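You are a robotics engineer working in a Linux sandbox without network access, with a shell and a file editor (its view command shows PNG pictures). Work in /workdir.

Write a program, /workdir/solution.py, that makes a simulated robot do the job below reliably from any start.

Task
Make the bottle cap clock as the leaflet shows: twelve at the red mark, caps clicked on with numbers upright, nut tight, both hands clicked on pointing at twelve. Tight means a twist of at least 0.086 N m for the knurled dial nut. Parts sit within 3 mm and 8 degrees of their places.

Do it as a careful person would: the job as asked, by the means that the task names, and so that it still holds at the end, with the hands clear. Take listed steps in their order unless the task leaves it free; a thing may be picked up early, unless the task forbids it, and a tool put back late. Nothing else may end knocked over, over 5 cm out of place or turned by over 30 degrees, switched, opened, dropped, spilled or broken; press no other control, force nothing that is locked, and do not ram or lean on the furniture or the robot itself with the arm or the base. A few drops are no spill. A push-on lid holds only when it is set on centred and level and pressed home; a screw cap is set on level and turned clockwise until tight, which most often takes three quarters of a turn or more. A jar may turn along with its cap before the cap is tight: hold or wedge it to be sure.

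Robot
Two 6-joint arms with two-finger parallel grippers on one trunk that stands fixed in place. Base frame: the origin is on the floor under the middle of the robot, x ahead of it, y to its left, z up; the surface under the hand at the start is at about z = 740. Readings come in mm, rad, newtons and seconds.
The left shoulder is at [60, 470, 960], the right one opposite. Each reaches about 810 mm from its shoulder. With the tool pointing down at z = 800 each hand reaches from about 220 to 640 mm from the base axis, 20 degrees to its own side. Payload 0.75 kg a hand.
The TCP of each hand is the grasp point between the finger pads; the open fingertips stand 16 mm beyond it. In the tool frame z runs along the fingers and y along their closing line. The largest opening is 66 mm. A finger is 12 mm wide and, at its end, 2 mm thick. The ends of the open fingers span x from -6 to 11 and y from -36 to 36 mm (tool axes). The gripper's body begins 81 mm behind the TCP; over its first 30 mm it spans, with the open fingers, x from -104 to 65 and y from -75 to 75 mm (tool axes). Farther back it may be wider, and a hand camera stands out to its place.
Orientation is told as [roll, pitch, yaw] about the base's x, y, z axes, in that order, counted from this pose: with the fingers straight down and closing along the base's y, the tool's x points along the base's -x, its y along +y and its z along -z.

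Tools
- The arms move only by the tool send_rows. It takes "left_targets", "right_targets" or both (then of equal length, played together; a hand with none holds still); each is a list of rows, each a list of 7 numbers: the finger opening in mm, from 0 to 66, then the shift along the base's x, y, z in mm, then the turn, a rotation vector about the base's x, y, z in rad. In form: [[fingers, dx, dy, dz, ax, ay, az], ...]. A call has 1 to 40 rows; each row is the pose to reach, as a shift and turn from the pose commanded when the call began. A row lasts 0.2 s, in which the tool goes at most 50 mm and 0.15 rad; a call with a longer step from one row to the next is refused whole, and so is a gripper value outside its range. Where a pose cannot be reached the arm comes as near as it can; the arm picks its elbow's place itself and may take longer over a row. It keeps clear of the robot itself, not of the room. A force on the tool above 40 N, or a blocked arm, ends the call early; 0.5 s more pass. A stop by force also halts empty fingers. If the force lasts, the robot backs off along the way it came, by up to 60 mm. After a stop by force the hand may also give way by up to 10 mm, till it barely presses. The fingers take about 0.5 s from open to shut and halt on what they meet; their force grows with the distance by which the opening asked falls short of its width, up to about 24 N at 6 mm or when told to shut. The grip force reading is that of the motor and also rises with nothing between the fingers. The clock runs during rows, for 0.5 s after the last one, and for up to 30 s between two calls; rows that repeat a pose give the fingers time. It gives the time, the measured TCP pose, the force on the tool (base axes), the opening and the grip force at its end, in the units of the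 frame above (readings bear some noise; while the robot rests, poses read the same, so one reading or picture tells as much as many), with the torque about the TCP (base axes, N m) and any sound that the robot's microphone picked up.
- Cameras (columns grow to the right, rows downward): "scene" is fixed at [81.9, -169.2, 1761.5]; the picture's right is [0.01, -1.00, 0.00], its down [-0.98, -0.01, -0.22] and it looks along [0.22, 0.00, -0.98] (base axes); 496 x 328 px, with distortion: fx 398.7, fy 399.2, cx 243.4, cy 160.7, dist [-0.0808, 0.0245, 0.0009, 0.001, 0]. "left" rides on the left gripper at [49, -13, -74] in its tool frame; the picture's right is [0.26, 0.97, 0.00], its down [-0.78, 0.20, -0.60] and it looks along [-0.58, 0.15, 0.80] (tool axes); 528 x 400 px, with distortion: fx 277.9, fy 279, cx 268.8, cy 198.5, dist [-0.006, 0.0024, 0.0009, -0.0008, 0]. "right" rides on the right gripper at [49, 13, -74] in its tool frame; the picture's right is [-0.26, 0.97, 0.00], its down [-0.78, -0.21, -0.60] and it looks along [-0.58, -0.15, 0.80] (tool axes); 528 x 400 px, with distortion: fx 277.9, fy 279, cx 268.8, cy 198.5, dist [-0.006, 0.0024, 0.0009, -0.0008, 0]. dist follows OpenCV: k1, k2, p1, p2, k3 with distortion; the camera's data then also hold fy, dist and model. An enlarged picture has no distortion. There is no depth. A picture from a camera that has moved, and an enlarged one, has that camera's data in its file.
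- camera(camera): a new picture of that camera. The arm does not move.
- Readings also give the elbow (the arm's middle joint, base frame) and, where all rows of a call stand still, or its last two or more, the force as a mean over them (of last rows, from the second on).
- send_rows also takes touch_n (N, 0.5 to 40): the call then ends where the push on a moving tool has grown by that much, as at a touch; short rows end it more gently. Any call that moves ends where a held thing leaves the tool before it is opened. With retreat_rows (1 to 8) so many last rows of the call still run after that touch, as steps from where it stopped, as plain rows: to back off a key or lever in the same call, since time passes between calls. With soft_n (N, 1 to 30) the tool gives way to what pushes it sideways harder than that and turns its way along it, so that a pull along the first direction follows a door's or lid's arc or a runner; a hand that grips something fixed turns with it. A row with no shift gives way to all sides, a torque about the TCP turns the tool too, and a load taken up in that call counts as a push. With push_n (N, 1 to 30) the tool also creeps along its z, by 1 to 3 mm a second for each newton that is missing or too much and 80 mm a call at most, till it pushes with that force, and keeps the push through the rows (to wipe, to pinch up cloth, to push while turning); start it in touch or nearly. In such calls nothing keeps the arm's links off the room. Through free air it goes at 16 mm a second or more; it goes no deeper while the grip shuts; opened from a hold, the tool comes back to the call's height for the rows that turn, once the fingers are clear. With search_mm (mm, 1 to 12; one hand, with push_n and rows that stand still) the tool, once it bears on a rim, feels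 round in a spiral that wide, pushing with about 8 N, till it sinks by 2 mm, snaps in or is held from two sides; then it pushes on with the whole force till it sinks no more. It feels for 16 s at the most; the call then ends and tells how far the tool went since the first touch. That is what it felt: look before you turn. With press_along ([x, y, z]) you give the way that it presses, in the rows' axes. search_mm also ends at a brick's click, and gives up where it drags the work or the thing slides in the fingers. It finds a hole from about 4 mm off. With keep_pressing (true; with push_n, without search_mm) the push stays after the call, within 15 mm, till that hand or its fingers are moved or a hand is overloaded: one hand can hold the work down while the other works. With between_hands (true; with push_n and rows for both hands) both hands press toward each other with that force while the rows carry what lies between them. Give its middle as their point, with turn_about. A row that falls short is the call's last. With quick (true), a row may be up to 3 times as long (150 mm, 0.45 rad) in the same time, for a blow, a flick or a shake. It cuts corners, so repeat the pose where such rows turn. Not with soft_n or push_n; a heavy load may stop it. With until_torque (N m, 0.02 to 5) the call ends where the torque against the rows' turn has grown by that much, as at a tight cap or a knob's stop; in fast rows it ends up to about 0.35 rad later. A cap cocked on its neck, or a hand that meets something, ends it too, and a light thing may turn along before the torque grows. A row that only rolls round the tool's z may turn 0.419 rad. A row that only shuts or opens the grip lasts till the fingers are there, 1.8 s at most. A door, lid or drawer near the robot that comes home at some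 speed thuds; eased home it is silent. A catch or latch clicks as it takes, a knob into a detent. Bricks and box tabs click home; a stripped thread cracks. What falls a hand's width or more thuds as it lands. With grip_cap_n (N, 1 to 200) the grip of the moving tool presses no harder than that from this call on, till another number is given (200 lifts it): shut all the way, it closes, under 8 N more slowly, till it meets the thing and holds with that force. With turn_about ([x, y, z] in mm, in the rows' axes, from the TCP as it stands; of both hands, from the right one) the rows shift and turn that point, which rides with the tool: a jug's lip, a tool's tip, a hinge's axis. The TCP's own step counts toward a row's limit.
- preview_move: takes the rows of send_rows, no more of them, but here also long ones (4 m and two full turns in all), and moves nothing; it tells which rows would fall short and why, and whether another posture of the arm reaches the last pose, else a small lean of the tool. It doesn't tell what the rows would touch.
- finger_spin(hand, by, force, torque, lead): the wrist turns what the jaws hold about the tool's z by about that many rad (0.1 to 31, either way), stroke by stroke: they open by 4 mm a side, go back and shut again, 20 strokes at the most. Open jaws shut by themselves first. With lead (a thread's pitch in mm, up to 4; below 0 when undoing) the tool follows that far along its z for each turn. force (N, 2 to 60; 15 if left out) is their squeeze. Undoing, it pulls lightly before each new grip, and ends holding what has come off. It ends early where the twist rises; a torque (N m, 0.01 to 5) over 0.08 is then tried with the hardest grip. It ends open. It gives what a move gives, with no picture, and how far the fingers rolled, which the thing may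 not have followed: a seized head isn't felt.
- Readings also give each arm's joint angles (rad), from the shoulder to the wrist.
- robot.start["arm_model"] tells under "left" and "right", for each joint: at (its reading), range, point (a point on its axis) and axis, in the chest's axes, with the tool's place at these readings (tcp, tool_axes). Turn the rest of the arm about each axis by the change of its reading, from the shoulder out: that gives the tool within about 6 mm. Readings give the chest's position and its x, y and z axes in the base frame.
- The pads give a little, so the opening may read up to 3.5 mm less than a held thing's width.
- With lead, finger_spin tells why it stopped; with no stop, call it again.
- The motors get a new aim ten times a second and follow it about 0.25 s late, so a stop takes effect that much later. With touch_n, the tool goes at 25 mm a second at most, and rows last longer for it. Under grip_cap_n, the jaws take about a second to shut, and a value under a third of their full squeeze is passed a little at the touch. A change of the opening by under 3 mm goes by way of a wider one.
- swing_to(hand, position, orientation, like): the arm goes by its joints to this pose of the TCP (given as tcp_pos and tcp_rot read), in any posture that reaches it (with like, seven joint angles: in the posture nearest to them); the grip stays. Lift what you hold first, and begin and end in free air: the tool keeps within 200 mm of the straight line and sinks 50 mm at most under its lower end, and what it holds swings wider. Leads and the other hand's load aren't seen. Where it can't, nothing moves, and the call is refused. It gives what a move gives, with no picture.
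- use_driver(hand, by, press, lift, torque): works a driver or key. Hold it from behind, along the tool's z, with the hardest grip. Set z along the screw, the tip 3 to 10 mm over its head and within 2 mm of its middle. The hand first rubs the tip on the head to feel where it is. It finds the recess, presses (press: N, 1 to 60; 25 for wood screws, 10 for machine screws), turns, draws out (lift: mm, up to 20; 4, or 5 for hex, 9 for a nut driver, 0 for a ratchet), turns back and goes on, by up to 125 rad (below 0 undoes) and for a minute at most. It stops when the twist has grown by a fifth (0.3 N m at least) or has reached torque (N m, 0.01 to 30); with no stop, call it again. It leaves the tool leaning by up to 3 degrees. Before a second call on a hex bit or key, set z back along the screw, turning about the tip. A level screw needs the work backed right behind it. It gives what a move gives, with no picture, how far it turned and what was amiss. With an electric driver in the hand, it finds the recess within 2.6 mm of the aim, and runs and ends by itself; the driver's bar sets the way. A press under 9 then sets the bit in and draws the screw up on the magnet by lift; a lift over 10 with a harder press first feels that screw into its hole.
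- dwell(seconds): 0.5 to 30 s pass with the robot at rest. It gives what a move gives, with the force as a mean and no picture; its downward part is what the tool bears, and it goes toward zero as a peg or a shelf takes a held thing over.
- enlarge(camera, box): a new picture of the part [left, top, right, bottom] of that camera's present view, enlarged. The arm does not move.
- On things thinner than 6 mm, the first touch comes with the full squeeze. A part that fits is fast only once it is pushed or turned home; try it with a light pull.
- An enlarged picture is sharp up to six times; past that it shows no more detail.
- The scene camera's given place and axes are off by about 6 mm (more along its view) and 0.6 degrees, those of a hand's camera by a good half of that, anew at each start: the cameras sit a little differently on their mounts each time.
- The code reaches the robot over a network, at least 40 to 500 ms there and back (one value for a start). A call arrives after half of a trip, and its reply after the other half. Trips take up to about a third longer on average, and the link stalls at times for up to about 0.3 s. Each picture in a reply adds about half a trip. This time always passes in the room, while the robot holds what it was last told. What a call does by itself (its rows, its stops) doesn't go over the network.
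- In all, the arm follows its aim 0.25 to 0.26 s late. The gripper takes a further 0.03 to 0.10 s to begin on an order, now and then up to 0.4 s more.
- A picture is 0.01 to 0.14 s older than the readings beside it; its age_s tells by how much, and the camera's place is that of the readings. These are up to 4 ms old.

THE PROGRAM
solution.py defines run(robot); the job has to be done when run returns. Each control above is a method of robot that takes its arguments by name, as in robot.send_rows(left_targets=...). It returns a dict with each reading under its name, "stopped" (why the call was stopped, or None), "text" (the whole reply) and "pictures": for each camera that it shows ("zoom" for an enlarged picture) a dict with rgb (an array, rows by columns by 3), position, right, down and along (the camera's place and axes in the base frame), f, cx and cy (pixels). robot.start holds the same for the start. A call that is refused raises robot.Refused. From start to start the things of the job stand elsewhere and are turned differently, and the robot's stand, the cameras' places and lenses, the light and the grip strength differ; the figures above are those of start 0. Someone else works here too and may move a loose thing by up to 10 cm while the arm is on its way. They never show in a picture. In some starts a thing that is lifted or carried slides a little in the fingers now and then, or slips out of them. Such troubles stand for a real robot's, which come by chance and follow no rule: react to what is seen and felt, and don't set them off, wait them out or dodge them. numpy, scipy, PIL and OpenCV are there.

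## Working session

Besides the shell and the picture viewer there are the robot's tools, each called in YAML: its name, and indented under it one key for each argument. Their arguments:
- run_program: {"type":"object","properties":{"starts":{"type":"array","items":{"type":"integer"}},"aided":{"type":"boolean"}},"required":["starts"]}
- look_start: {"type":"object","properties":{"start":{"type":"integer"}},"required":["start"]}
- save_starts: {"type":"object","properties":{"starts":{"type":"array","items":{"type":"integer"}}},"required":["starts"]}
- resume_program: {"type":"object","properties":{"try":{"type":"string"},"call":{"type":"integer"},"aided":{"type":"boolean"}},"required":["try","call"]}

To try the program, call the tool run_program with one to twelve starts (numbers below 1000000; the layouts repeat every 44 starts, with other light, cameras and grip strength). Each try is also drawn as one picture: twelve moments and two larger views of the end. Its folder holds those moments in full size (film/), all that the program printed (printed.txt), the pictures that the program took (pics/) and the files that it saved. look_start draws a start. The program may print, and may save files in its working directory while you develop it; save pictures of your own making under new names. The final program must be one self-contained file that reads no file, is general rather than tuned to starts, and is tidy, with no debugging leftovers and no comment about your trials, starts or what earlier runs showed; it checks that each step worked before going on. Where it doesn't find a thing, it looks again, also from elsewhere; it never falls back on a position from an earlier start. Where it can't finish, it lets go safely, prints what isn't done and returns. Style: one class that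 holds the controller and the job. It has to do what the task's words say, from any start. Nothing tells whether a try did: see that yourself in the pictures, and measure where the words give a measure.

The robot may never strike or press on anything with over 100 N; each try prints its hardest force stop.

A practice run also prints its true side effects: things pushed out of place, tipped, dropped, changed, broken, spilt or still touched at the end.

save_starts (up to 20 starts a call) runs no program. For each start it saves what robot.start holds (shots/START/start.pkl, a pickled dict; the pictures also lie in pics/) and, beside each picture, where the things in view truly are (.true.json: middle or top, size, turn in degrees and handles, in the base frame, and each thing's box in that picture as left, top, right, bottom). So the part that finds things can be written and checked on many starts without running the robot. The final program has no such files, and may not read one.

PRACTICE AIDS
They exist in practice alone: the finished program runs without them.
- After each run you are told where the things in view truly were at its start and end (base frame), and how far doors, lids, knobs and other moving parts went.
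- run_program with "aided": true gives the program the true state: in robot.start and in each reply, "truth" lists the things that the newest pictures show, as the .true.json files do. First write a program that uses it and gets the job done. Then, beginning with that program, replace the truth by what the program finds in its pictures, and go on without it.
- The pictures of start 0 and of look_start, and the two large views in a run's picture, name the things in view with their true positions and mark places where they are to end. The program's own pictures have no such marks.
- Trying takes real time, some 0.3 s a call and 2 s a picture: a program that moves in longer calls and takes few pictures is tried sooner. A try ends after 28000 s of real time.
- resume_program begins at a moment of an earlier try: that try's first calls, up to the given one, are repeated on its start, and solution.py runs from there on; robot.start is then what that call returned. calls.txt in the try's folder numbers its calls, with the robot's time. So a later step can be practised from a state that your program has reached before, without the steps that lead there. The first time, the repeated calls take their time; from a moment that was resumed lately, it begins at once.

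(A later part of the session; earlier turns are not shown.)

```bash
cd /workdir && cat src/60_job.py
```

```text
    # ---- finding the dial and the parts

    def go_to_view(self, place, turn_by=0, arms=None):
        """Takes the arm that is most at ease to where it overlooks a place. None if neither can."""
        views = []
        for arm in arms or self.arms:
            away = place - arm.shoulder
            for lean in (-0.3, -0.1, 0.1, 0.3):
                goal = tool_pose(place, np.arctan2(away[1], away[0]) + turn_by * (lean < 0.2), lean, VIEW_POINT)
                views.append((self.strain(arm, goal), lean + size(away) / 1000, goal, arm))
        strain, _, goal, arm = min(views, key=lambda view: view[0] + view[1])
        if strain > 1:
            return None
        self.travel(arm, goal, opening=None if arm.part else 66)
        return arm

    def find_dial(self, arms=None):
        """Looks for the dial where it was, and then all over the table."""
        spots = [(x, y) for y in (-50, 70, -170, 200, -300) for x in (440, 330, 540)]
        if self.dial_known:
            last = self.dial()[:2, 3]
            spots = [last] + sorted(spots, key=lambda spot: size(spot - last))
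        for x, y in spots:
            for turn_by in (0, 1):
                arm = self.go_to_view(np.array([x, y, self.dial()[2, 3]]), turn_by, arms)
                if arm and self.see_dial(arm) is not None:
                    return
        raise Setback("the dial is nowhere to be seen")

    def calibrate(self, arm):
        """Learns an arm's errors from pictures of the dial in many postures."""
        before = self.estimate.copy(), self.covariance.copy()
        for _ in range(4):
            self.estimate, self.covariance = before[0].copy(), before[1].copy()
            arm.sights, fingers_seen = [], 0
            self.find_dial([arm])
            away = (self.dial()[:3, 3] - arm.shoulder) * [1, 1, 0]
            heading = np.arctan2(away[1], away[0])
            for turn_by, lean, back, height in ((0, 0, 30, 90), (-1.3, 0, 20, 80), (1.3, 0, 20, 80), (0, 0.5, 50, 70),
                                                (0.6, 0.5, 40, 60), (-0.6, 0.5, 40, 60), (2.2 * arm.side, 0, 40, 70),
                                                (0, -0.2, 70, 70), (0, 0.2, 0, 60), (0, 0, 30, 45)):
                goals = [tool_pose(self.dial()[:3, 3] - away / size(away) * (back + more) + UP * height,
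                                   heading + turn_by, lean, TIP) for more in range(0, 100, 20)]
                goal = next((goal for goal in goals if self.strain(arm, goal) < 1), None)
                if goal is not None:
                    self.travel(arm, goal, opening=40)
                    if turn_by == 0 and lean == 0 or not fingers_seen:
                        fingers_seen += self.learn_from_fingers(arm)
                    self.see_dial(arm)
            misfits = [size(self.dial_misfit(arm, *sight)[:3]) for sight in arm.sights]
            debug('calibrated', arm.name, fingers_seen, np.round(misfits, 1), self.estimate[DIAL])
            if fingers_seen and len(misfits) >= 6 and max(misfits) < 2:
                arm.calibrated, arm.sights = True, []
                return
        raise Setback(f"the {arm.name} arm's pictures of the dial do not agree")

    def survey(self, parts, near=None):
        """Looks over the table, nearest to a place first, until it has seen all these parts."""
        middle = self.dial()[:3, 3]
        spots = [middle + [x, y, POST_TOP] for xs in ((-5, -75), (60, -130))
                 for y in (240, -230, -310, 320, 130, -130, 0) for x in xs]
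        if near is not None:
            spots = sorted(spots, key=lambda spot: size(spot[:2] - near[:2]))
            spots.insert(0, np.array([*near[:2], middle[2]]))
        for turn_by in (0, 1.2, -1.2):
            for spot in spots:
                if arm := self.go_to_view(spot, turn_by):
                    self.identify(arm, spot)
                    debug('survey', arm.name, spot, [part.name for part in parts if part.pose is None])
                if all(part.pose is not None for part in parts):
                    return

    def identify(self, arm, spot):
        """Enlarges whatever looks like a missing part in the hand's picture, and notes the parts it finds."""
        view = self.look(arm)
        debug(None, view=view, arm=arm)
        camera, dial = self.camera(arm, view), self.dial()[:3, 3]
        loose = [part for part in self.parts if not part.done]
        missing = {(part.kind, part.colour): part for part in loose if part.pose is None}
        for (kind, colour), sample_part in missing.items():
            alike = [part for part in loose if (part.kind, part.colour) == (kind, colour)]
            for on_dial in (False, True):
                level = pose([*spot[:2], dial[2] + (sample_part.height if on_dial else POST_TOP)])
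                for frame in spot_part(view, sample_part, invert(camera) @ level, 170, 8, LIKENESS[kind]):
                    guess = camera @ frame
                    off_middle = size(guess[:2, 3] - dial[:2])
                    if (off_middle < DIAL_RADIUS if on_dial else off_middle > DIAL_RADIUS + 10) and any(
                            part.pose is None for part in alike) and not self.is_taken(guess):
                        self.read_part(arm, alike, guess)

    def is_taken(self, guess):
        """Whether a part is known to lie at this place."""
        places = [self.dial() @ part.seat if part.done else part.pose
                  for part in self.parts if part.hour or not part.done]
        return any(size(place[:2, 3] - guess[:2, 3]) < 15 for place in places if place is not None)

    def read_part(self, arm, alike, guess):
        """Tells from an enlarged picture which of some like parts lies at a place, if any."""
        part = alike[0]
        view = self.look(arm, apply(guess, hull_of(part)), 14 if part.kind == "hand" else 6)
        camera = self.camera(arm, view)
        frame, reach, turned, ways = invert(camera) @ guess, 5, np.pi, [np.eye(4)]
        if part.kind == "hand":
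            middle = hull_of(part)[:, 0].max() - 20
            reach, turned, ways = 16, 0.15, [np.eye(4), pose([middle, 0, 0], about_z(np.pi))]
        fits = [(fit.share, fit, part) for part in alike for way in ways
                if (fit := seek_part(view, part, frame @ way, reach, turned, (3, 5, 0.005)))]
        fit = None
        if fits:
            _, fit, part = max(fits, key=lambda entry: entry[0])
            part.pose = camera @ fit.frame
        debug(None, view=view, arm=arm, part=part, fit=fit, expected=guess)

    def see_part(self, arm, part, expected, reach, turned, spread):
        """A part's pose from an enlarged picture of where it is expected, or None."""
        view = self.look(arm, apply(expected, hull_of(part)), reach + 2)
        camera = self.camera(arm, view)
        frame = invert(camera) @ expected
        fit = fit_part(view, part, frame, spread)
        if fit is None or fit.share < 0.75:
            other = seek_part(view, part, frame, reach + 3, turned, np.array(spread) * [1, 2, 2])
            fit = other if fit is None or other and other.share > fit.share + 0.05 else fit
        debug(None, view=view, arm=arm, part=part, fit=fit, expected=expected)
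        return fit and camera @ fit.frame

    # ---- choosing grips

    def obstacles(self, but):
        """What stands on the table, as upright cylinders: x, y, radius and top."""
        x, y, z = self.dial()[:3, 3]
        things = [(x, y, DIAL_RADIUS, z)] + [(x, y, 4, z + 21.5)] * (but.kind == "cap")
        for part in self.parts:
            where = self.dial() @ part.seat if part.done else part.pose
            if part.hour and part is not but:
                things.append((*apply(self.dial(), peg_place(part.hour))[:2], PEG_RADIUS, z + PEG_HEIGHT))
            if part is not but and where is not None:
                for along in range(-16, 70, 8) if part.kind == "hand" else [0]:
                    x, y, top = apply(where, [along, 0, 0])
                    things.append((x, y, part.radius, top))
        return np.array(things)

    def crowding(self, arm, tool, opening, things):
        """How hard a tool pose is: under 1 if the arm reaches it and nothing is in the way."""
        strain = max(self.strain(arm, tool), self.strain(arm, raised(tool, 25)))
        if strain >= 1:
            return strain
        points = apply(tool, gripper_points(opening, self.mount(arm)))
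        things = things[things[:, 3] > points[:, 2].min() + 0.8]
        gaps = np.maximum(np.linalg.norm(points[:, None, :2] - things[:, :2], axis=2) - things[:, 2],
                          points[:, 2:] - things[:, 3])
        return max(strain, (5 - gaps.min(initial=5)) / 4)

    def plan(self, part, targets, most_lean=0.6, pressing=False):
        """The easiest arm, grip and target for carrying a part to one of some poses. None if there is none."""
        things, best = self.obstacles(part), (np.inf, None)
        depth, opening = (0, PRESS_OPENING) if pressing else (part.depth, 2 * part.radius + 9)
        headings = np.arange(24) * np.pi / 12
        if part.kind == "hand" and not pressing:
            headings = np.add.outer([0, np.pi], [0, -0.15, 0.15, -0.3, 0.3]).ravel()
        for lean in (0, 0.15, -0.15, 0.3, -0.3, 0.4, 0.5, 0.6):
            for arm in self.arms if lean <= most_lean else []:
                for heading in headings:
                    base = 1.5 * abs(lean) + 0.05 * abs(wrap(yaw_of(part.pose) + heading + 0.5 * arm.side))
                    if base >= best[0]:
                        continue
                    grip = grip_for(depth, heading, lean)
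                    at_pick = self.crowding(arm, part.pose @ grip, opening, things)
                    for target in targets if at_pick < 1 else []:
                        worst = max(at_pick, self.crowding(arm, raised(target @ grip, part.heights[-1]), opening, things))
                        if worst < 1 and base + worst < best[0]:
                            best = base + worst, (arm, grip, target)
        return best[1]

    # ---- handling a part

    def approach(self, arm, part, grip, opening):
        """Brings the fingers round a part that lies at its pose, looking at it on the way."""
        self.travel(arm, raised(part.pose @ grip, 22), opening=max(opening + 12, 40))
        for height, reach in ((22, 8), (0, 2)):
            seen = self.see_part(arm, part, part.pose, reach, 0.3, (2, 3 if height else 1, 0.01))
            if seen is None and height:
                self.last_seen, part.pose = part.pose[:3, 3], None
                raise Setback(f"the {part.name} is not where it was")
            if seen is not None:
                debug('  seen', height, seen[:3, 3] - part.pose[:3, 3])
                part.pose = pose(seen[:3, 3], about_z(yaw_of(part.pose if is_round(part) else seen)))
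            goal = part.pose @ grip
            if height:
                self.glide(arm, raised(goal, 10), opening=opening)
                self.settle(arm, raised(goal, 10), TIP, 1.5, 2)
                self.glide(arm, goal, speed=30)
            ok = self.settle(arm, raised(goal, -0.2), TIP, *((1.5, 1.5) if height else (0.7, 0.7)))
        debug('  at grip', ok, apply(self.tool(arm), TIP) - apply(goal, TIP))

    def pick(self, arm, part, grip):
        """Takes a part between the fingers."""
        self.approach(arm, part, grip, 2 * part.radius + 10)
        held = invert(self.tool(arm)) @ part.pose
        self.set_fingers(arm, 0)
        debug('  width', arm.width)
        if not (-2.2 if part.hour else -3.6) < arm.width - 2 * part.radius < 1.5:
            raise Setback(f"the fingers did not close well on the {part.name}")
        arm.part, arm.held, arm.taken_from, part.pose = part, held, part.pose, None

    def see_held(self, arm):
        """Measures anew how the part lies between the fingers."""
        part, before = arm.part, arm.held
        spread = (1.5, 1, 0.05) if part.hour else (1.5, 0.3, 0.02)
        seen = self.see_part(arm, part, self.tool(arm) @ before, 3, 0.4, spread)
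        if seen is not None:
            arm.held = invert(self.tool(arm)) @ seen
        change = invert(before) @ arm.held
        debug('  held', arm.width, seen is not None, change[:3, 3], turn_vector(change[:3, :3]) * 57.3)
        return seen is not None

    def line_up(self, arm, target):
        """Brings the held part just over a pose in the dial's frame. Gives the tool's pose for setting it there."""
        part = arm.part
        for _ in range(4):
            goal, seen = self.dial() @ target @ invert(arm.held), False
            if self.crowding(arm, raised(goal, part.heights[-1]), 2 * part.radius + 7, self.obstacles(part)) > 1.3:
                raise Setback(f"the {part.name} cannot be brought to its place with this grip")
            self.travel(arm, raised(goal, part.heights[0] + 9))
            for across, upward in ((1.5, 1.5), (0.6 if part.hour else 0.3, 1.2)):
                dial = self.see_dial(arm)
                if dial is None or size(self.gap(arm, dial @ target @ invert(arm.held), TIP)[:2]) > 10:
                    self.find_dial([arm])
                    break
                debug('  dial', dial[:3, 3] - self.dial()[:3, 3])
                seen |= self.see_held(arm)
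                goal, point = dial @ target @ invert(arm.held), apply(arm.held, -UP * part.height)
                ok = self.settle(arm, raised(goal, part.heights[0] + 2.5), point, across, upward)
            else:
                debug('  hover', ok, self.gap(arm, goal, point))
                if not seen:
                    raise Setback(f"the {part.name} lies askew between the fingers")
                return goal, point
        raise Setback("the dial cannot be made out from close by")

    def gap(self, arm, goal, point):
        """How far a point of the tool is from where a tool pose has it."""
        return apply(self.tool(arm), point) - apply(goal, point)

    def sink(self, arm, goal, point, enough, feel=False):
        """Lowers the tool lightly until it is `enough` over a pose or meets something. Gives the height left.

        With `feel` it seeks a way on where it is held up.
        """
        height, misses = self.gap(arm, goal, point)[2], 0
        while height > enough and misses <= (3 if feel else 1):
            if misses and feel:
                self.circle_round(arm, goal, point, 0.6 * misses)
            self.glide(arm, raised(goal, max(self.gap(arm, goal, point)[2] - 4, -1.5)), speed=15, free=False)
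            before, height = height, self.gap(arm, goal, point)[2]
            misses = misses + 1 if height > before - 0.7 else 0
            debug('   down', self.gap(arm, goal, point))
        return height

    def circle_round(self, arm, goal, point, radius):
        """Rubs a point of the tool round its goal with the wrist alone, bearing down lightly."""
        angles = np.arange(21) * np.pi / 4
        radii = radius * np.minimum(1, np.minimum(angles, angles[-1] - angles) / 2)
        shifts = np.c_[radii * np.cos(angles), radii * np.sin(angles)] - self.gap(arm, goal, point)[:2]
        slope = jacobian(arm, arm.q, point)
        steps = np.zeros((len(angles), 6))
        steps[:, 3:5] = np.linalg.solve(slope[:2, 3:5], shifts.T).T
        down = np.linalg.solve(slope, [0, 0, -3, 0, 0, 0])
        lead = np.clip(np.diff(steps, axis=0, prepend=0) / 0.001, -1, 1) + np.sign(down) * [0, 1, 1, 0, 0, 0]
        self.send(arm, self.aim(arm, arm.q) + down + steps + lead * arm.band)
        debug('   felt', radius, self.gap(arm, goal, point))

    def push(self, arm, goal, point, forces):
        """Presses down over a tool pose with ever more force, until a click is heard."""
        for force in forces:
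            if self.clicked:
                return
            q = self.joints_for(arm, raised(goal, self.gap(arm, goal, point)[2]))
            self.send(arm, [self.aim(arm, arm.q if q is None else q) + self.load(arm, -UP * force, point)] * 3)
            debug('   push', force, self.gap(arm, goal, point))

    def let_go(self, arm):
        """Opens the fingers without pulling at what they hold, and draws them up."""
        part, arm.part = arm.part, None
        self.send(arm, [self.aim(arm, arm.q) + self.load(arm, -2.5 * UP, TIP)] * 3, 2 * part.radius + 8)
        part.pose = self.tool(arm) @ arm.held
        self.glide(arm, raised(self.tool(arm), 24), speed=60, free=False)

    def set_down(self, arm, where):
        """Lays the held part on whatever is at a pose."""
        goal, point = where @ invert(arm.held), apply(arm.held, -UP * arm.part.height)
        self.travel(arm, raised(goal, 8))
        self.settle(arm, raised(goal, 5), point, 1, 1.5)
        self.sink(arm, goal, point, 0.5)
        self.let_go(arm)

    def put_on(self, arm, target):
        """Sets the held part onto its peg or the shaft, and clicks it home if it is a cap or a hand."""
        part = arm.part
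        for _ in range(3):
            goal, point = self.line_up(arm, target)
            self.clicked = False
            if self.sink(arm, goal, point, part.heights[-1], feel=not part.hour) < part.heights[1]:
                break
        else:
            raise Setback(f"the {part.name} does not go on")
        if not is_round(part):
            self.push(arm, goal, point, (5, 9, 13))
        self.let_go(arm)

    def press_home(self, part):
        """Presses on a part's top with the fingertips."""
        plan = self.plan(part, [part.pose], pressing=True)
        if plan is None:
            raise Setback(f"no finger reaches the {part.name}")
        arm, grip, _ = plan
        goal, point = part.pose @ grip, invert(grip)[:3, 3]
        self.travel(arm, raised(goal, 14), opening=PRESS_OPENING)
        self.settle(arm, raised(goal, 9 if part.name == "hour hand" else 4), point, 0.7, 1.5)
        self.clicked = False
        self.sink(arm, goal, point, 0.5)
        self.push(arm, goal, point, (8, 14, 20, 26))
        self.glide(arm, raised(goal, 24), speed=60, free=False)
        self.set_fingers(arm, 44)
        return arm

    def misplacement(self, arm, part):
        """Sees where a part lies, and gives its pose relative to its seat. None if it is not near there."""
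        height = part.pose[2, 3] - (self.dial() @ part.seat)[2, 3] if part.kind == "nut" else 0
        for turn_by in (0.5, -0.5, None):
            dial = self.see_dial(arm)
            if dial is not None:
                part.pose = self.see_part(arm, part, raised(dial @ part.seat, height), 4, 0.4, (2, 2, 0.04))
                if part.pose is not None:
                    error = invert(dial @ part.seat) @ part.pose
                    debug('  result', error[:3, 3], turn_vector(error[:3, :3]) * 57.3, self.clicked)
                    return error
            if turn_by is not None:
                arm = self.go_to_view((self.dial() @ part.seat)[:3, 3] - 25 * UP, turn_by) or arm
        self.last_seen, part.pose = (self.dial() @ part.seat)[:3, 3], None
        return None

    def twist_on(self, arm, idle, step):
        """Turns the gripped nut through one stroke of the wrist. Gives the twist that it has taken.

        `idle` collects the torque readings of a nut that runs freely.
        """
        start, width = arm.q, arm.width
        middle = apply(forward(arm, start)[0], NUT_POINT)
        command = self.aim(arm, start) + self.load(arm, -6 * UP, NUT_POINT)
        q, twist, most = start, 0, 0
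        while q[5] < STROKE - 0.01 and twist < NUT_TWIST:
            angle = min(STROKE - q[5], step if twist < 0.06 else max(0.06, (NUT_TWIST + 0.01 - twist) / NUT_RISE))
            rows, count = [], int(angle / 0.13) + 1
            for _ in range(count):
                last, q = q, q + [0, 0, 0, 0, 0, angle / count]
                drift = middle - apply(forward(arm, q)[0], NUT_POINT)
                q[3:5] += np.linalg.solve(jacobian(arm, q, NUT_POINT)[:2, 3:5], drift[:2])
                rows.append(command + q - start + np.clip((q - last) / 0.001, -1, 1) * arm.band)
            torques = []
            while not torques or len(torques) < 4 and torques[0] - np.median(idle) > 0.05:
                self.send(arm, rows[-1:] if torques else rows + rows[-1:])
                torques.append(self.reply[f"{arm.name}_torque"][2])
            twist = np.mean(torques) - np.median(idle)
            most = max(most, twist if len(torques) > 1 else 0)
            idle.append(torques[0])
            debug('   twist', q[5], twist, arm.width, apply(forward(arm, arm.q)[0], NUT_POINT) - middle)
            if width - arm.width > 1.5 or size((apply(forward(arm, arm.q)[0], NUT_POINT) - middle)[:2]) > 2.5:
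                break
        return most

    def tighten(self, nut):
        """Screws the nut down stroke by stroke, until it has taken the twist that makes it tight."""
        def grip(arm, roll):
            away = nut.pose[:3, 3] - arm.shoulder
            return tool_pose(-UP * nut.depth, np.arctan2(away[1], away[0]) - roll - yaw_of(nut.pose), 0, NUT_POINT)

        self.bring_dial([nut], UPRIGHT_REACH)
        arm = min(self.arms, key=lambda arm: self.strain(arm, nut.pose @ grip(arm, 0)))
        if self.strain(arm, nut.pose @ grip(arm, 0)) > 1.2:
            raise Setback("no hand can stand upright over the nut")
        self.approach(arm, nut, grip(arm, -STROKE), 29)
        idle, slips = [0.05], 0
        for _ in range(20):
            height = nut.pose[2, 3] - (self.dial() @ nut.seat)[2, 3]
            self.set_fingers(arm, 0)
            if arm.width < 17:
                raise Setback("the fingers did not close well on the nut")
            twist = self.twist_on(arm, idle, 1.3 if height > 2.5 else 0.35)
            debug(' stroke', height, twist, np.median(idle))
            self.send(arm, [self.aim(arm, arm.q) + self.load(arm, -2.5 * UP, TIP)] * 3, 30)
            slips += twist > TIGHT + 0.012
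            tight = height < 2.2 and (twist >= NUT_TWIST or slips >= 3)
            if not tight:
                self.follow(arm, np.linspace(arm.q, np.r_[arm.q[:5], -STROKE], 8)[1:], free=False)
            seen = self.see_part(arm, nut, raised(nut.pose, -0.5), 4, 0, (2, 1, 0.01))
            if seen is not None:
                self.estimate[DIAL_PLACE[:2]] = seen[:2, 3]
                nut.pose = pose(seen[:3, 3])
            if tight:
                self.glide(arm, raised(self.tool(arm), 24), speed=60, free=False)
                return arm
            if seen is None:
                raise Setback("the nut is not to be seen between the fingers")
            self.settle(arm, nut.pose @ grip(arm, -STROKE), NUT_POINT, 0.6, 0.9)
        raise Setback("the nut does not get tight")

    def move_dial(self, place):
        """Draws the dial by its pin to another place."""
        pin = self.pin
        pin.pose = self.dial() @ pin.seat
        plan = self.plan(pin, [pose([*place, pin.pose[2, 3]], pin.pose[:3, :3])])
        if plan is None:
            return
        arm, grip, target = plan
        self.travel(arm, raised(pin.pose @ grip, 12), opening=24)
        dial = self.see_dial(arm)
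        if dial is None or size(dial[:2, 3] - pin.pose[:2, 3]) > 15:
            raise Setback("the dial is not where it was")
        goal = dial @ pin.seat @ grip
        self.glide(arm, goal, speed=40)
        self.settle(arm, goal, TIP, 1, 1)
        self.set_fingers(arm, 0)
        start = self.tool(arm)
        if arm.width > 0.5:
            self.glide(arm, pose(target[:3, 3] - pin.pose[:3, 3]) @ start, speed=25, free=False)
        debug('  dragged', arm.width, self.tool(arm)[:3, 3] - start[:3, 3])
        self.estimate[DIAL_PLACE[:2]] += (apply(self.tool(arm), TIP) - apply(start, TIP))[:2]
        self.covariance[DIAL_PLACE, DIAL_PLACE] += 3 ** 2, 3 ** 2, 0.05 ** 2
        self.set_fingers(arm, 24)
        self.find_dial([arm])
        for part in self.parts:
            if part.pose is not None and size(part.pose[:2, 3] - dial[:2, 3]) < DIAL_RADIUS:
                part.pose = self.dial() @ invert(dial) @ part.pose
```

```bash
cd /workdir && cat src/70_steps.py src/30_parts.py dev/dbg.py dev/full.py mk.sh res.sh
```

```text
    # ---- the job

    def bring_dial(self, parts, reach=EASY_REACH):
        """Draws the dial to where the seats of these parts are within a reach, if that gains enough."""
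        dial, shoulders = self.dial(), np.array([arm.shoulder[:2] for arm in self.arms])
        beside = [(part.pose[:2, 3], part.radius, size(part.pose[:2, 3] - dial[:2, 3]))
                  for part in self.parts if not part.done and part.pose is not None]

        def trouble(middle):
            excess = []
            for part in parts:
                reaches = np.linalg.norm(middle + (dial[:3, :3] @ part.seat[:3, 3])[:2] - shoulders, axis=1)
                if not part.hour and part.pose is not None:
                    reaches = reaches[np.linalg.norm(part.pose[:2, 3] - shoulders, axis=1).argmin()]
                excess.append(max(reaches.min() - reach, 0))
            return size(excess) + 0.1 * size(middle - dial[:2, 3]) + 0.4 * max(size(middle - self.dial_home) - 45, 0)

        def is_free(middle):
            way = np.linspace(dial[:2, 3], middle, 5)[1:]
            return (size(middle - self.dial_home) <= DIAL_LEEWAY
                    and min(self.nearest_x, dial[0, 3]) <= middle[0] <= dial[0, 3]
                    and all(np.linalg.norm(way - place, axis=1).min() > min(DIAL_RADIUS + radius + 14, distance)
                            for place, radius, distance in beside if distance > DIAL_RADIUS))

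        shifts = np.arange(-100, 101, 5)
        places = filter(is_free, (dial[:2, 3] + [x, y] for x in shifts for y in shifts))
        best = min(places, key=trouble, default=dial[:2, 3])
        debug('bring', dial[:2, 3], best, trouble(dial[:2, 3]), trouble(best))
        if trouble(best) < trouble(dial[:2, 3]) - 15:
            self.move_dial(best)

    def hand_over(self, cap):
        """Lays a cap on the dial's face, as upright as may be, where both arms reach it. False if it cannot."""
        dial = self.dial()
        place = dial[:3, 3] + [-42, 0, cap.height]
        askew = abs(wrap(yaw_of(cap.pose) - yaw_of(dial))) if size(cap.pose[:2, 3] - place[:2]) < 15 else np.inf
        for turn_by in (0, 0.4, 0.8, 1.3, 2):
            targets = [pose(place, about_z(yaw_of(dial) + side * turn_by)) for side in (-1, 1)]
            if turn_by < askew - 0.2 and (plan := self.plan(cap, targets, 0.4)):
                arm, grip, target = plan
                debug('hand over', cap.name, arm.name, lean_of(grip @ pose(rotation=TOOL_DOWN)), turn_by)
                self.pick(arm, cap, grip)
                self.find_dial([arm])
                self.set_down(arm, self.dial() @ invert(dial) @ target)
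                return True
        return False

    def carry(self, part):
        """Carries a part toward its seat. Gives the arm if that has put it there."""
        self.bring_dial([other for other in self.parts if not other.done and other.kind == part.kind])
        yaws = np.arange(12) * np.pi / 6 if is_round(part) else [0]
        seats = [self.dial() @ part.seat @ pose(rotation=about_z(yaw)) for yaw in yaws]
        plan = self.plan(part, seats, 0.5)
        if plan is None and part.hour and self.hand_over(part):
            return None
        plan = plan or self.plan(part, seats)
        if plan is None:
            raise Setback(f"no arm can carry the {part.name} to its place")
        arm, grip, target = plan
        debug('plan', part.name, arm.name, lean_of(grip @ pose(rotation=TOOL_DOWN)), np.degrees(yaw_of(part.pose @ grip @ pose(rotation=TOOL_DOWN))))
        target = invert(self.dial()) @ target
        self.pick(arm, part, grip)
        self.put_on(arm, target)
        return arm

    def advance(self, part):
        """Takes the next steps with a part. True once it is seen to be fast in its place."""
        if part.pose is None:
            self.survey([part], self.last_seen)
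            self.find_dial()
        if part.pose is None:
            raise Setback(f"the {part.name} is nowhere to be seen")
        self.clicked, error = False, invert(self.dial() @ part.seat) @ part.pose
        if not is_near_seat(part, error):
            arm = self.carry(part)
            if arm is None:
                return False
            error = self.misplacement(arm, part)
            if not is_near_seat(part, error):
                return False
        if part.kind == "nut":
            error = self.misplacement(self.tighten(part), part)
        elif not (is_round(part) or self.clicked and is_seated(part, error)):
            error = self.misplacement(self.press_home(part), part)
        return is_seated(part, error)

    def recover(self):
        """Empties the hands and lifts them after a setback."""
        for arm in self.arms:
            if self.holds(arm):
                try:
                    self.set_down(arm, arm.taken_from)
                except Setback:
                    pass
            if arm.part:
                self.last_seen, arm.part = apply(self.tool(arm), TIP), None
            if not arm.parked:
                self.set_fingers(arm, max(arm.width + 9, 30))
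                self.rise(arm)

    def persist(self, step, *arguments):
        """Repeats a step until it tells that it is done, starting afresh after each setback."""
        reason = None
        for _ in range(9):
            try:
                if reason:
                    self.recover()
                reason = None
                if step(*arguments):
                    return
            except Setback as setback:
                reason = setback
                debug('SETBACK', setback)
        raise reason or Setback("a part does not stay in its place")

    def prepare(self):
        """Gets to know the arms' errors, the dial and the parts."""
        for arm in self.arms:
            self.park(arm)
        for arm in reversed(self.arms):
            if not arm.calibrated:
                self.calibrate(arm)
        self.survey(self.parts)
        self.dial_home = self.dial()[:2, 3]
        rows = sorted(part.pose[0, 3] for part in self.parts if part.hour and part.pose is not None)
        self.nearest_x = rows[2] + 25 if len(rows) > 8 else self.dial_home[0]
        return True

    def assemble(self, part):
        self.persist(self.advance, part)
        part.done = True

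    def build(self):
        try:
            self.persist(self.prepare)
            for part in self.parts:
                self.assemble(part)
        except Setback as reason:
            print(f"Stopped, because {reason}.")
        self.persist(self.withdraw)
        undone = [part.name for part in self.parts if not part.done]
        print(f"Not done: {', '.join(undone)}." if undone else "The clock is made.")

    def withdraw(self):
        """Lets go of everything and takes both hands clear."""
        self.recover()
        for arm in self.arms:
            self.park(arm)
        return True


def run(robot):
    ClockBuilder(robot).build()
# --------------------------------------------------------------- the parts

# The printed digits 0 to 9 as polygons in twentieths of a mm; holes follow after a slash.
DIGITS = (
    "-112,-3 -109,-24 -103,-38 -95,-50 -78,-64 -46,-77 -16,-81 20,-82 62,-78 87,-70 103,-62 116,-50 124,-38 "
    "130,-20 132,2 129,23 122,40 111,55 95,66 75,74 48,80 -8,81 -49,75 -71,67 -88,56 -100,44 -106,31 "
    "-111,16 / -73,-6 -71,12 -63,22 -47,29 -18,33 29,34 68,29 87,19 93,2 90,-14 82,-24 63,-31 34,-34 "
    "-15,-34 -48,-29 -63,-23 -69,-15",
    "-108,-87 -74,-86 -74,-33 127,-33 126,12 88,70 51,70 86,14 -74,14 -74,72 -108,72",
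    "-107,85 -107,-77 -68,-77 -68,24 -67,30 -58,25 -44,13 4,-45 24,-61 41,-70 61,-74 86,-71 105,-61 120,-43 "
    "129,-13 128,27 116,56 96,73 76,81 63,83 60,38 77,32 87,24 92,12 93,-2 89,-14 82,-22 72,-26 58,-27 "
    "46,-23 29,-11 -19,44 -49,71 -74,85",
    "-108,-9 -104,-34 -95,-53 -83,-67 -64,-78 -36,-82 -13,-75 5,-58 15,-30 26,-54 39,-67 55,-74 77,-75 "
    "102,-68 120,-49 131,-21 132,15 125,43 111,64 90,78 67,84 64,38 83,31 90,22 94,9 93,-10 84,-23 69,-28 "
    "57,-27 47,-24 39,-17 34,-5 32,27 -5,28 -6,-6 -13,-23 -27,-32 -40,-33 -54,-30 -63,-23 -69,-14 -71,8 "
    "-64,26 -54,35 -37,41 -41,89 -75,77 -95,56 -107,27",
    "-106,-66 -57,-66 -56,-97 -22,-97 -23,-66 128,-65 128,-14 -22,84 -57,85 -57,-21 -105,-21 / -22,46 "
    "81,-21 -22,-21",
    "-99,-43 -81,-66 -58,-80 -34,-85 -11,-84 6,-80 19,-74 33,-63 43,-49 49,-32 52,-1 39,31 92,27 96,25 "
    "96,-71 129,-71 129,69 0,76 0,34 14,13 14,-11 7,-24 -3,-32 -16,-37 -35,-37 -55,-31 -64,-22 -69,-11 "
    "-71,4 -67,21 -58,31 -42,38 -46,84 -64,78 -78,71 -90,59 -99,44 -105,26 -107,-9",
    "-109,-9 -104,-35 -95,-52 -86,-63 -73,-72 -54,-80 -24,-83 -1,-79 16,-71 31,-59 41,-41 45,-20 44,1 38,18 "
    "22,36 46,34 69,29 82,21 90,11 94,0 92,-15 86,-25 72,-33 78,-77 106,-64 122,-48 129,-27 131,1 128,20 "
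    "120,38 107,53 93,63 75,72 45,80 -7,82 -48,76 -71,66 -86,55 -96,44 -104,28 -108,11 / -73,-9 -73,5 "
    "-66,18 -52,28 -36,32 -19,33 -4,28 6,17 11,4 10,-11 4,-23 -6,-31 -21,-35 -41,-35 -58,-30 -68,-21",
    "-107,48 -107,9 -106,0 -66,-3 -20,-16 27,-38 89,-77 127,-76 126,83 92,83 87,80 88,-24 86,-32 29,6 "
    "-20,32 -64,45 -94,49",
    "-108,-13 -102,-39 -93,-58 -80,-71 -60,-81 -31,-83 -7,-75 8,-61 18,-37 29,-58 43,-70 63,-77 85,-76 "
    "106,-67 117,-55 125,-41 132,-12 131,21 126,40 117,56 105,68 90,76 69,79 49,75 30,61 18,39 8,61 -6,75 "
    "-26,83 -54,83 -79,73 -96,54 -107,25 / 36,-13 33,-3 35,14 42,24 51,29 63,32 81,31 92,25 99,16 101,3 "
    "99,-13 92,-23 83,-28 69,-30 53,-29 42,-23 / -75,-14 -77,4 -74,16 -69,26 -58,34 -41,37 -21,35 -8,29 "
    "0,17 3,4 1,-15 -7,-27 -16,-33 -30,-36 -54,-34 -67,-27",
    "-108,-1 -104,-22 -96,-39 -83,-54 -69,-63 -50,-72 -23,-79 29,-81 71,-75 94,-66 109,-56 121,-42 129,-25 "
    "133,8 125,42 111,63 96,73 80,80 52,83 25,79 6,71 -9,59 -18,44 -23,23 -22,3 -15,-18 0,-35 -23,-34 "
    "-45,-28 -59,-20 -68,-8 -70,3 -69,18 -62,28 -47,36 -53,79 -79,69 -97,51 -106,29 / 11,-2 12,12 17,23 "
    "30,32 47,36 65,35 81,30 91,21 97,7 94,-11 85,-22 73,-28 54,-32 37,-31 23,-24 15,-14",
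)
UNDERLINE = [(-8.28, -3.76), (-7.07, -3.76), (-7.07, 3.76), (-8.28, 3.76)]
CAP_COLOURS = ("red", "teal", "yellow")
TEETH = 21


def number_edge(hour):
    """The edge of the number that is printed on a cap."""
    text = str(hour)
    scale, shifts = (1, [(0, 0)]) if len(text) == 1 else (0.845, [(0.2, 4), (0.2, -4)])
    shapes = [UNDERLINE] if hour in (6, 9) else []
    for digit, shift in zip(text, shifts):
        for shape in DIGITS[int(digit)].split("/"):
            shapes.append(np.array([corner.split(",") for corner in shape.split()], float) * scale / 20 + shift)
    return (*joined(polygon(shape, 0, 0.8) for shape in shapes), "dark" if hour % 3 == 2 else "light")


def cap_outline(hour):
    """A cap's number, the shoulder on its far side and the teeth on its near side."""
    phases = (np.arange(TEETH)[:, None] + [-0.25, -0.125, 0.125, 0.25]).ravel() * 2 * np.pi
    outward = np.array([about_z(phase / TEETH - np.pi / 2)[:, 0] for phase in phases])
    radii = 15.2 + 0.92 * np.cos(phases)[:, None]
    teeth = outward * radii - 6 * UP
    flanks = outward + np.cross(UP, outward) * 0.92 * TEETH * np.sin(phases)[:, None] / radii
    flanks /= np.linalg.norm(flanks, axis=1, keepdims=True)
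    shoulder, number, colour = circle(13.38, -0.7, 60), number_edge(hour), CAP_COLOURS[hour % 3]
    return lambda eye: [number, (*only(shoulder[1] @ eye < -0.4 * eye[2], *shoulder), colour),
                        (*only(outward @ eye > -0.1 * eye[2], teeth, flanks), colour)]


def washer_outline(eye):
    points, normals = circle(4.3, 0, 24)
    return [(*cylinder(eye, 8, -1.5, 0, 48), "yellow"), (*prism(eye, points, -normals, -1.5, 0), "yellow")]


def nut_outline(eye):
    return [(*cylinder(eye, 9.9, -5.6, -0.4, 60), "yellow"), (*circle(4.9, 0, 30), "crease")]


def hand_outline(colour, hole, tail, waist, point):
    """A clock hand: a round hub with a hole, and a blade given by three corners of one side."""
    side = [(-20, tail), (-7, 4), (7, 4), waist, (point, 0.5)]
    points, normals = polygon([(x, -y) for x, y in side] + side[::-1], 0, 1.5)
    blade = only(np.abs(points[:, 0]) > 10, points, normals)
    points, normals = circle(8, 0, 48)
    hub = only(np.abs(points[:, 1]) > 5.5, points, normals)
    return lambda eye: [(*prism(eye, *blade, -5.5, -2), colour), (*prism(eye, *hub, -5.5, 0), colour),
                        (*circle(hole, 0, 20), "crease")]


def new_part(name, kind, radius, height, depth, seat, heights, colour=None, outline=None, hour=None):
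    """`depth` is how far down the fingertips take it and `seat` its place in the dial's frame.

    `heights` over the seat tell where it first meets its peg or the shaft, where it is surely on,
    and how far it is lowered before it is pressed or let go. `pose` is where it lies, if known.
    """
    return SimpleNamespace(name=name, kind=kind, radius=radius, height=height, depth=depth, seat=pose(seat),
                           heights=heights, colour=colour, outline=outline, hour=hour, pose=None, done=False)


def make_parts():
    """The parts in the leaflet's order."""
    caps = [new_part(f"cap {hour}", "cap", 15.7, 6, 5.6, peg_place(hour) + 5.7 * UP, (3, 4.5, 1.2),
                     CAP_COLOURS[hour % 3], cap_outline(hour), hour) for hour in [12, *range(1, 12)]]
    return caps + [
        new_part("washer", "washer", 8, 1.5, 4, 1.5 * UP, (21.5, 8, 5), "yellow", washer_outline),
        new_part("nut", "nut", 10, 6, 5.6, 7.5 * UP, (20, 11, 7), "yellow", nut_outline),
        new_part("hour hand", "hand", 8, 5.5, 4.8, 15 * UP, (12, 4.5, 2), "dark",
                 hand_outline("dark", 2.8, 5.2, (32, 7.3), 51.8)),
        new_part("minute hand", "hand", 8, 5.5, 4.8, 21 * UP, (6, 4.5, 2), "blue",
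                 hand_outline("blue", 1.9, 5.4, (46, 5.7), 73.8))]


def is_round(part):
    return part.kind in ("washer", "nut")


def is_near_seat(part, error):
    """Whether a part with this pose relative to its seat only needs to be pressed or screwed home."""
    return (error is not None and size(error[:2, 3]) < 3 and error[2, 3] < (3 if part.kind == "washer" else 11)
            and (is_round(part) or abs(yaw_of(error)) < 0.11))


def is_seated(part, error):
    return is_near_seat(part, error) and size(error[:2, 3]) < 2.2 and error[2, 3] < 1.6 and lean_of(error) < 0.09


def hull_of(part):
    """Points that enclose a part, in its own frame."""
    rims = [circle(part.radius, z, 12)[0] for z in (0, -part.height)]
    return np.vstack(rims + ([part.outline(100 * UP)[0][0][::3]] if part.kind == "hand" else []))


def fit_part(view, part, frame, spread):
    """Fits a part's outline from a frame that may be off by a shift, a rise and a tilt. None if it fails."""
    scale = view.focal[0] / frame[2, 3]
    shift, rise, tilt = spread
    reaches = [max(2.0, round(scale * width)) for width in (1.6, 1.2, 0.8, 0.4, 0.25, 0.2)]
    close = max(0.7, scale * (0.3 if part.kind == "nut" else 0.15))
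    fit = fit_outline(view, frame, part.outline, [shift, shift, rise, tilt, tilt, 1e-6 if is_round(part) else 0.05],
                      reaches, close=close)
    whole = [len(edge[0]) for edge in part.outline(invert(fit.frame)[:3, 3])]
    hits, seen = fit.counts[0]
    if part.hour:
        good = hits > 0.85 * seen and seen > 0.8 * whole[0]
    else:
        good = hits > 0.65 * seen and fit.hits > 0.4 * sum(whole)
    return fit if good and fit.share > 0.55 else None


def spot_part(view, part, frame, reach, count, least=0.15):
    """Frames within `reach` of a frame's origin at which something has a part's colour and size."""
    if part.kind == "hand":
        return match_outline(view, frame, part.outline, reach, 2.0, np.arange(90) * np.pi / 45, count, least)
    disc = [(*circle(part.radius - 0.5, -part.height / 2, 40), part.colour)]
    return match_outline(view, frame, lambda eye: disc, reach, 1.2, [0], count, least)


def seek_part(view, part, frame, reach, turned, spread):
    """Finds a part within `reach` of a frame and turned by no more than so much. None if not there."""
    step = 0.035 if part.kind == "hand" else 0.1
    yaws = [0] if is_round(part) else np.arange(-round(turned / step), round(turned / step) + 1) * step
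    starts = match_outline(view, frame, part.outline, reach, 1.0 if part.kind == "hand" else 0.5, yaws, 2)
    return max(filter(None, (fit_part(view, part, start, spread) for start in starts)),
               key=lambda fit: fit.share, default=None)

import pickle, time as _time, os
np.set_printoptions(precision=2,suppress=True,linewidth=200)
LOG=[]; SPY=None; OUT=open('trace.txt','w',buffering=1)
def say(*a,loud=False):
    print(*a,file=OUT)
    if loud: print(*a)
def debug(tag,*a,view=None,arm=None,part=None,fit=None,**kw):
    if tag is not None: say(f'{SPY.t:.0f}s #{SPY.n}',tag,*[round(float(x),2) if isinstance(x,float) else x for x in a],loud=tag in('SETBACK','END'))
    if view is not None:
        c=SPY.c; pic=dict(SPY.pic); pic['rgb']=cv2.imencode('.png',pic['rgb'])[1]
        LOG.append(dict(tag=tag or ('part' if part else 'survey'),n=SPY.n,pic=pic,C=c.camera(arm,view),mount=c.mount(arm),D=c.dial(),width=arm.width,arm=arm.name,name=part and part.name,F=fit and fit.frame,counts=fit and fit.counts,**kw))
class Spy:
    def __init__(s,rb): s.rb=rb; s.start=rb.start; s.Refused=rb.Refused; s.n=0; s.pic=None; s.t=0; s.truth=None; s.replies=[]; s.c=None
    def __getattr__(s,name):
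        def call(**kw):
            r=getattr(s.rb,name)(**kw); s.n+=1; s.t=r.get('time',s.t)
            if r.get('pictures'): s.pic=list(r['pictures'].values())[0]
            if r.get('truth'): s.truth=r['truth']
            s.replies.append((name,{k:v for k,v in kw.items()},{k:v for k,v in r.items() if k not in('pictures','truth')}))
            ex=[l for l in r['text'].split('\n') if not l.startswith(('left_','right_','chest','time','taken')) and 'joints allow' not in l and 'of its own' not in l]
            if (ex or r['stopped']): say(f'  [{s.n}] {name}',ex)
            return r
        return call
def snapshot(c):
    d={k:v for k,v in c.__dict__.items() if k not in('robot','reply')}; outs=[p.outline for p in c.parts]
    for p in c.parts: p.outline=None
    pickle.dump(d,open(f'state_{SPY.n}.pkl','wb'))
    for p,o in zip(c.parts,outs): p.outline=o
def restore(rb,run,n):
    c=ClockBuilder.__new__(ClockBuilder); c.__dict__.update(pickle.load(open(f'/workdir/runs/{run}/state_{n}.pkl','rb'))); c.robot=rb; rb.n=n
    for p,f in zip(c.parts,make_parts()):
        for k,v in f.__dict__.items():
            if k not in('pose','done'): setattr(p,k,v)
    c.pin.heights=(0,0,0)
    return c
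_assemble=ClockBuilder.assemble
def _asm(c,part):
    snapshot(c); debug('=====',part.name); _assemble(c,part)
ClockBuilder.assemble=_asm
RESUME=None
def run(robot):
    global SPY
    SPY=rb=Spy(robot); rb.c=c=restore(rb,*RESUME) if RESUME else ClockBuilder(rb)
    try: body(c,rb)
    finally: pickle.dump(LOG,open('log.pkl','wb')); pickle.dump(rb.replies,open('replies.pkl','wb'))
def body(c,rb): c.build()
#!/bin/bash
cd /workdir; cat src/[0-9]*.py "$@" > solution.py; python3 -c "import solution"
#!/bin/bash
# res.sh RUN CALL extras...
cd /workdir; r=$1; n=$2; shift 2; echo "RESUME=('$r',$n)" > /tmp/res.py; ./mk.sh dev/dbg.py "$@" /tmp/res.py; rm -f trace.txt
```

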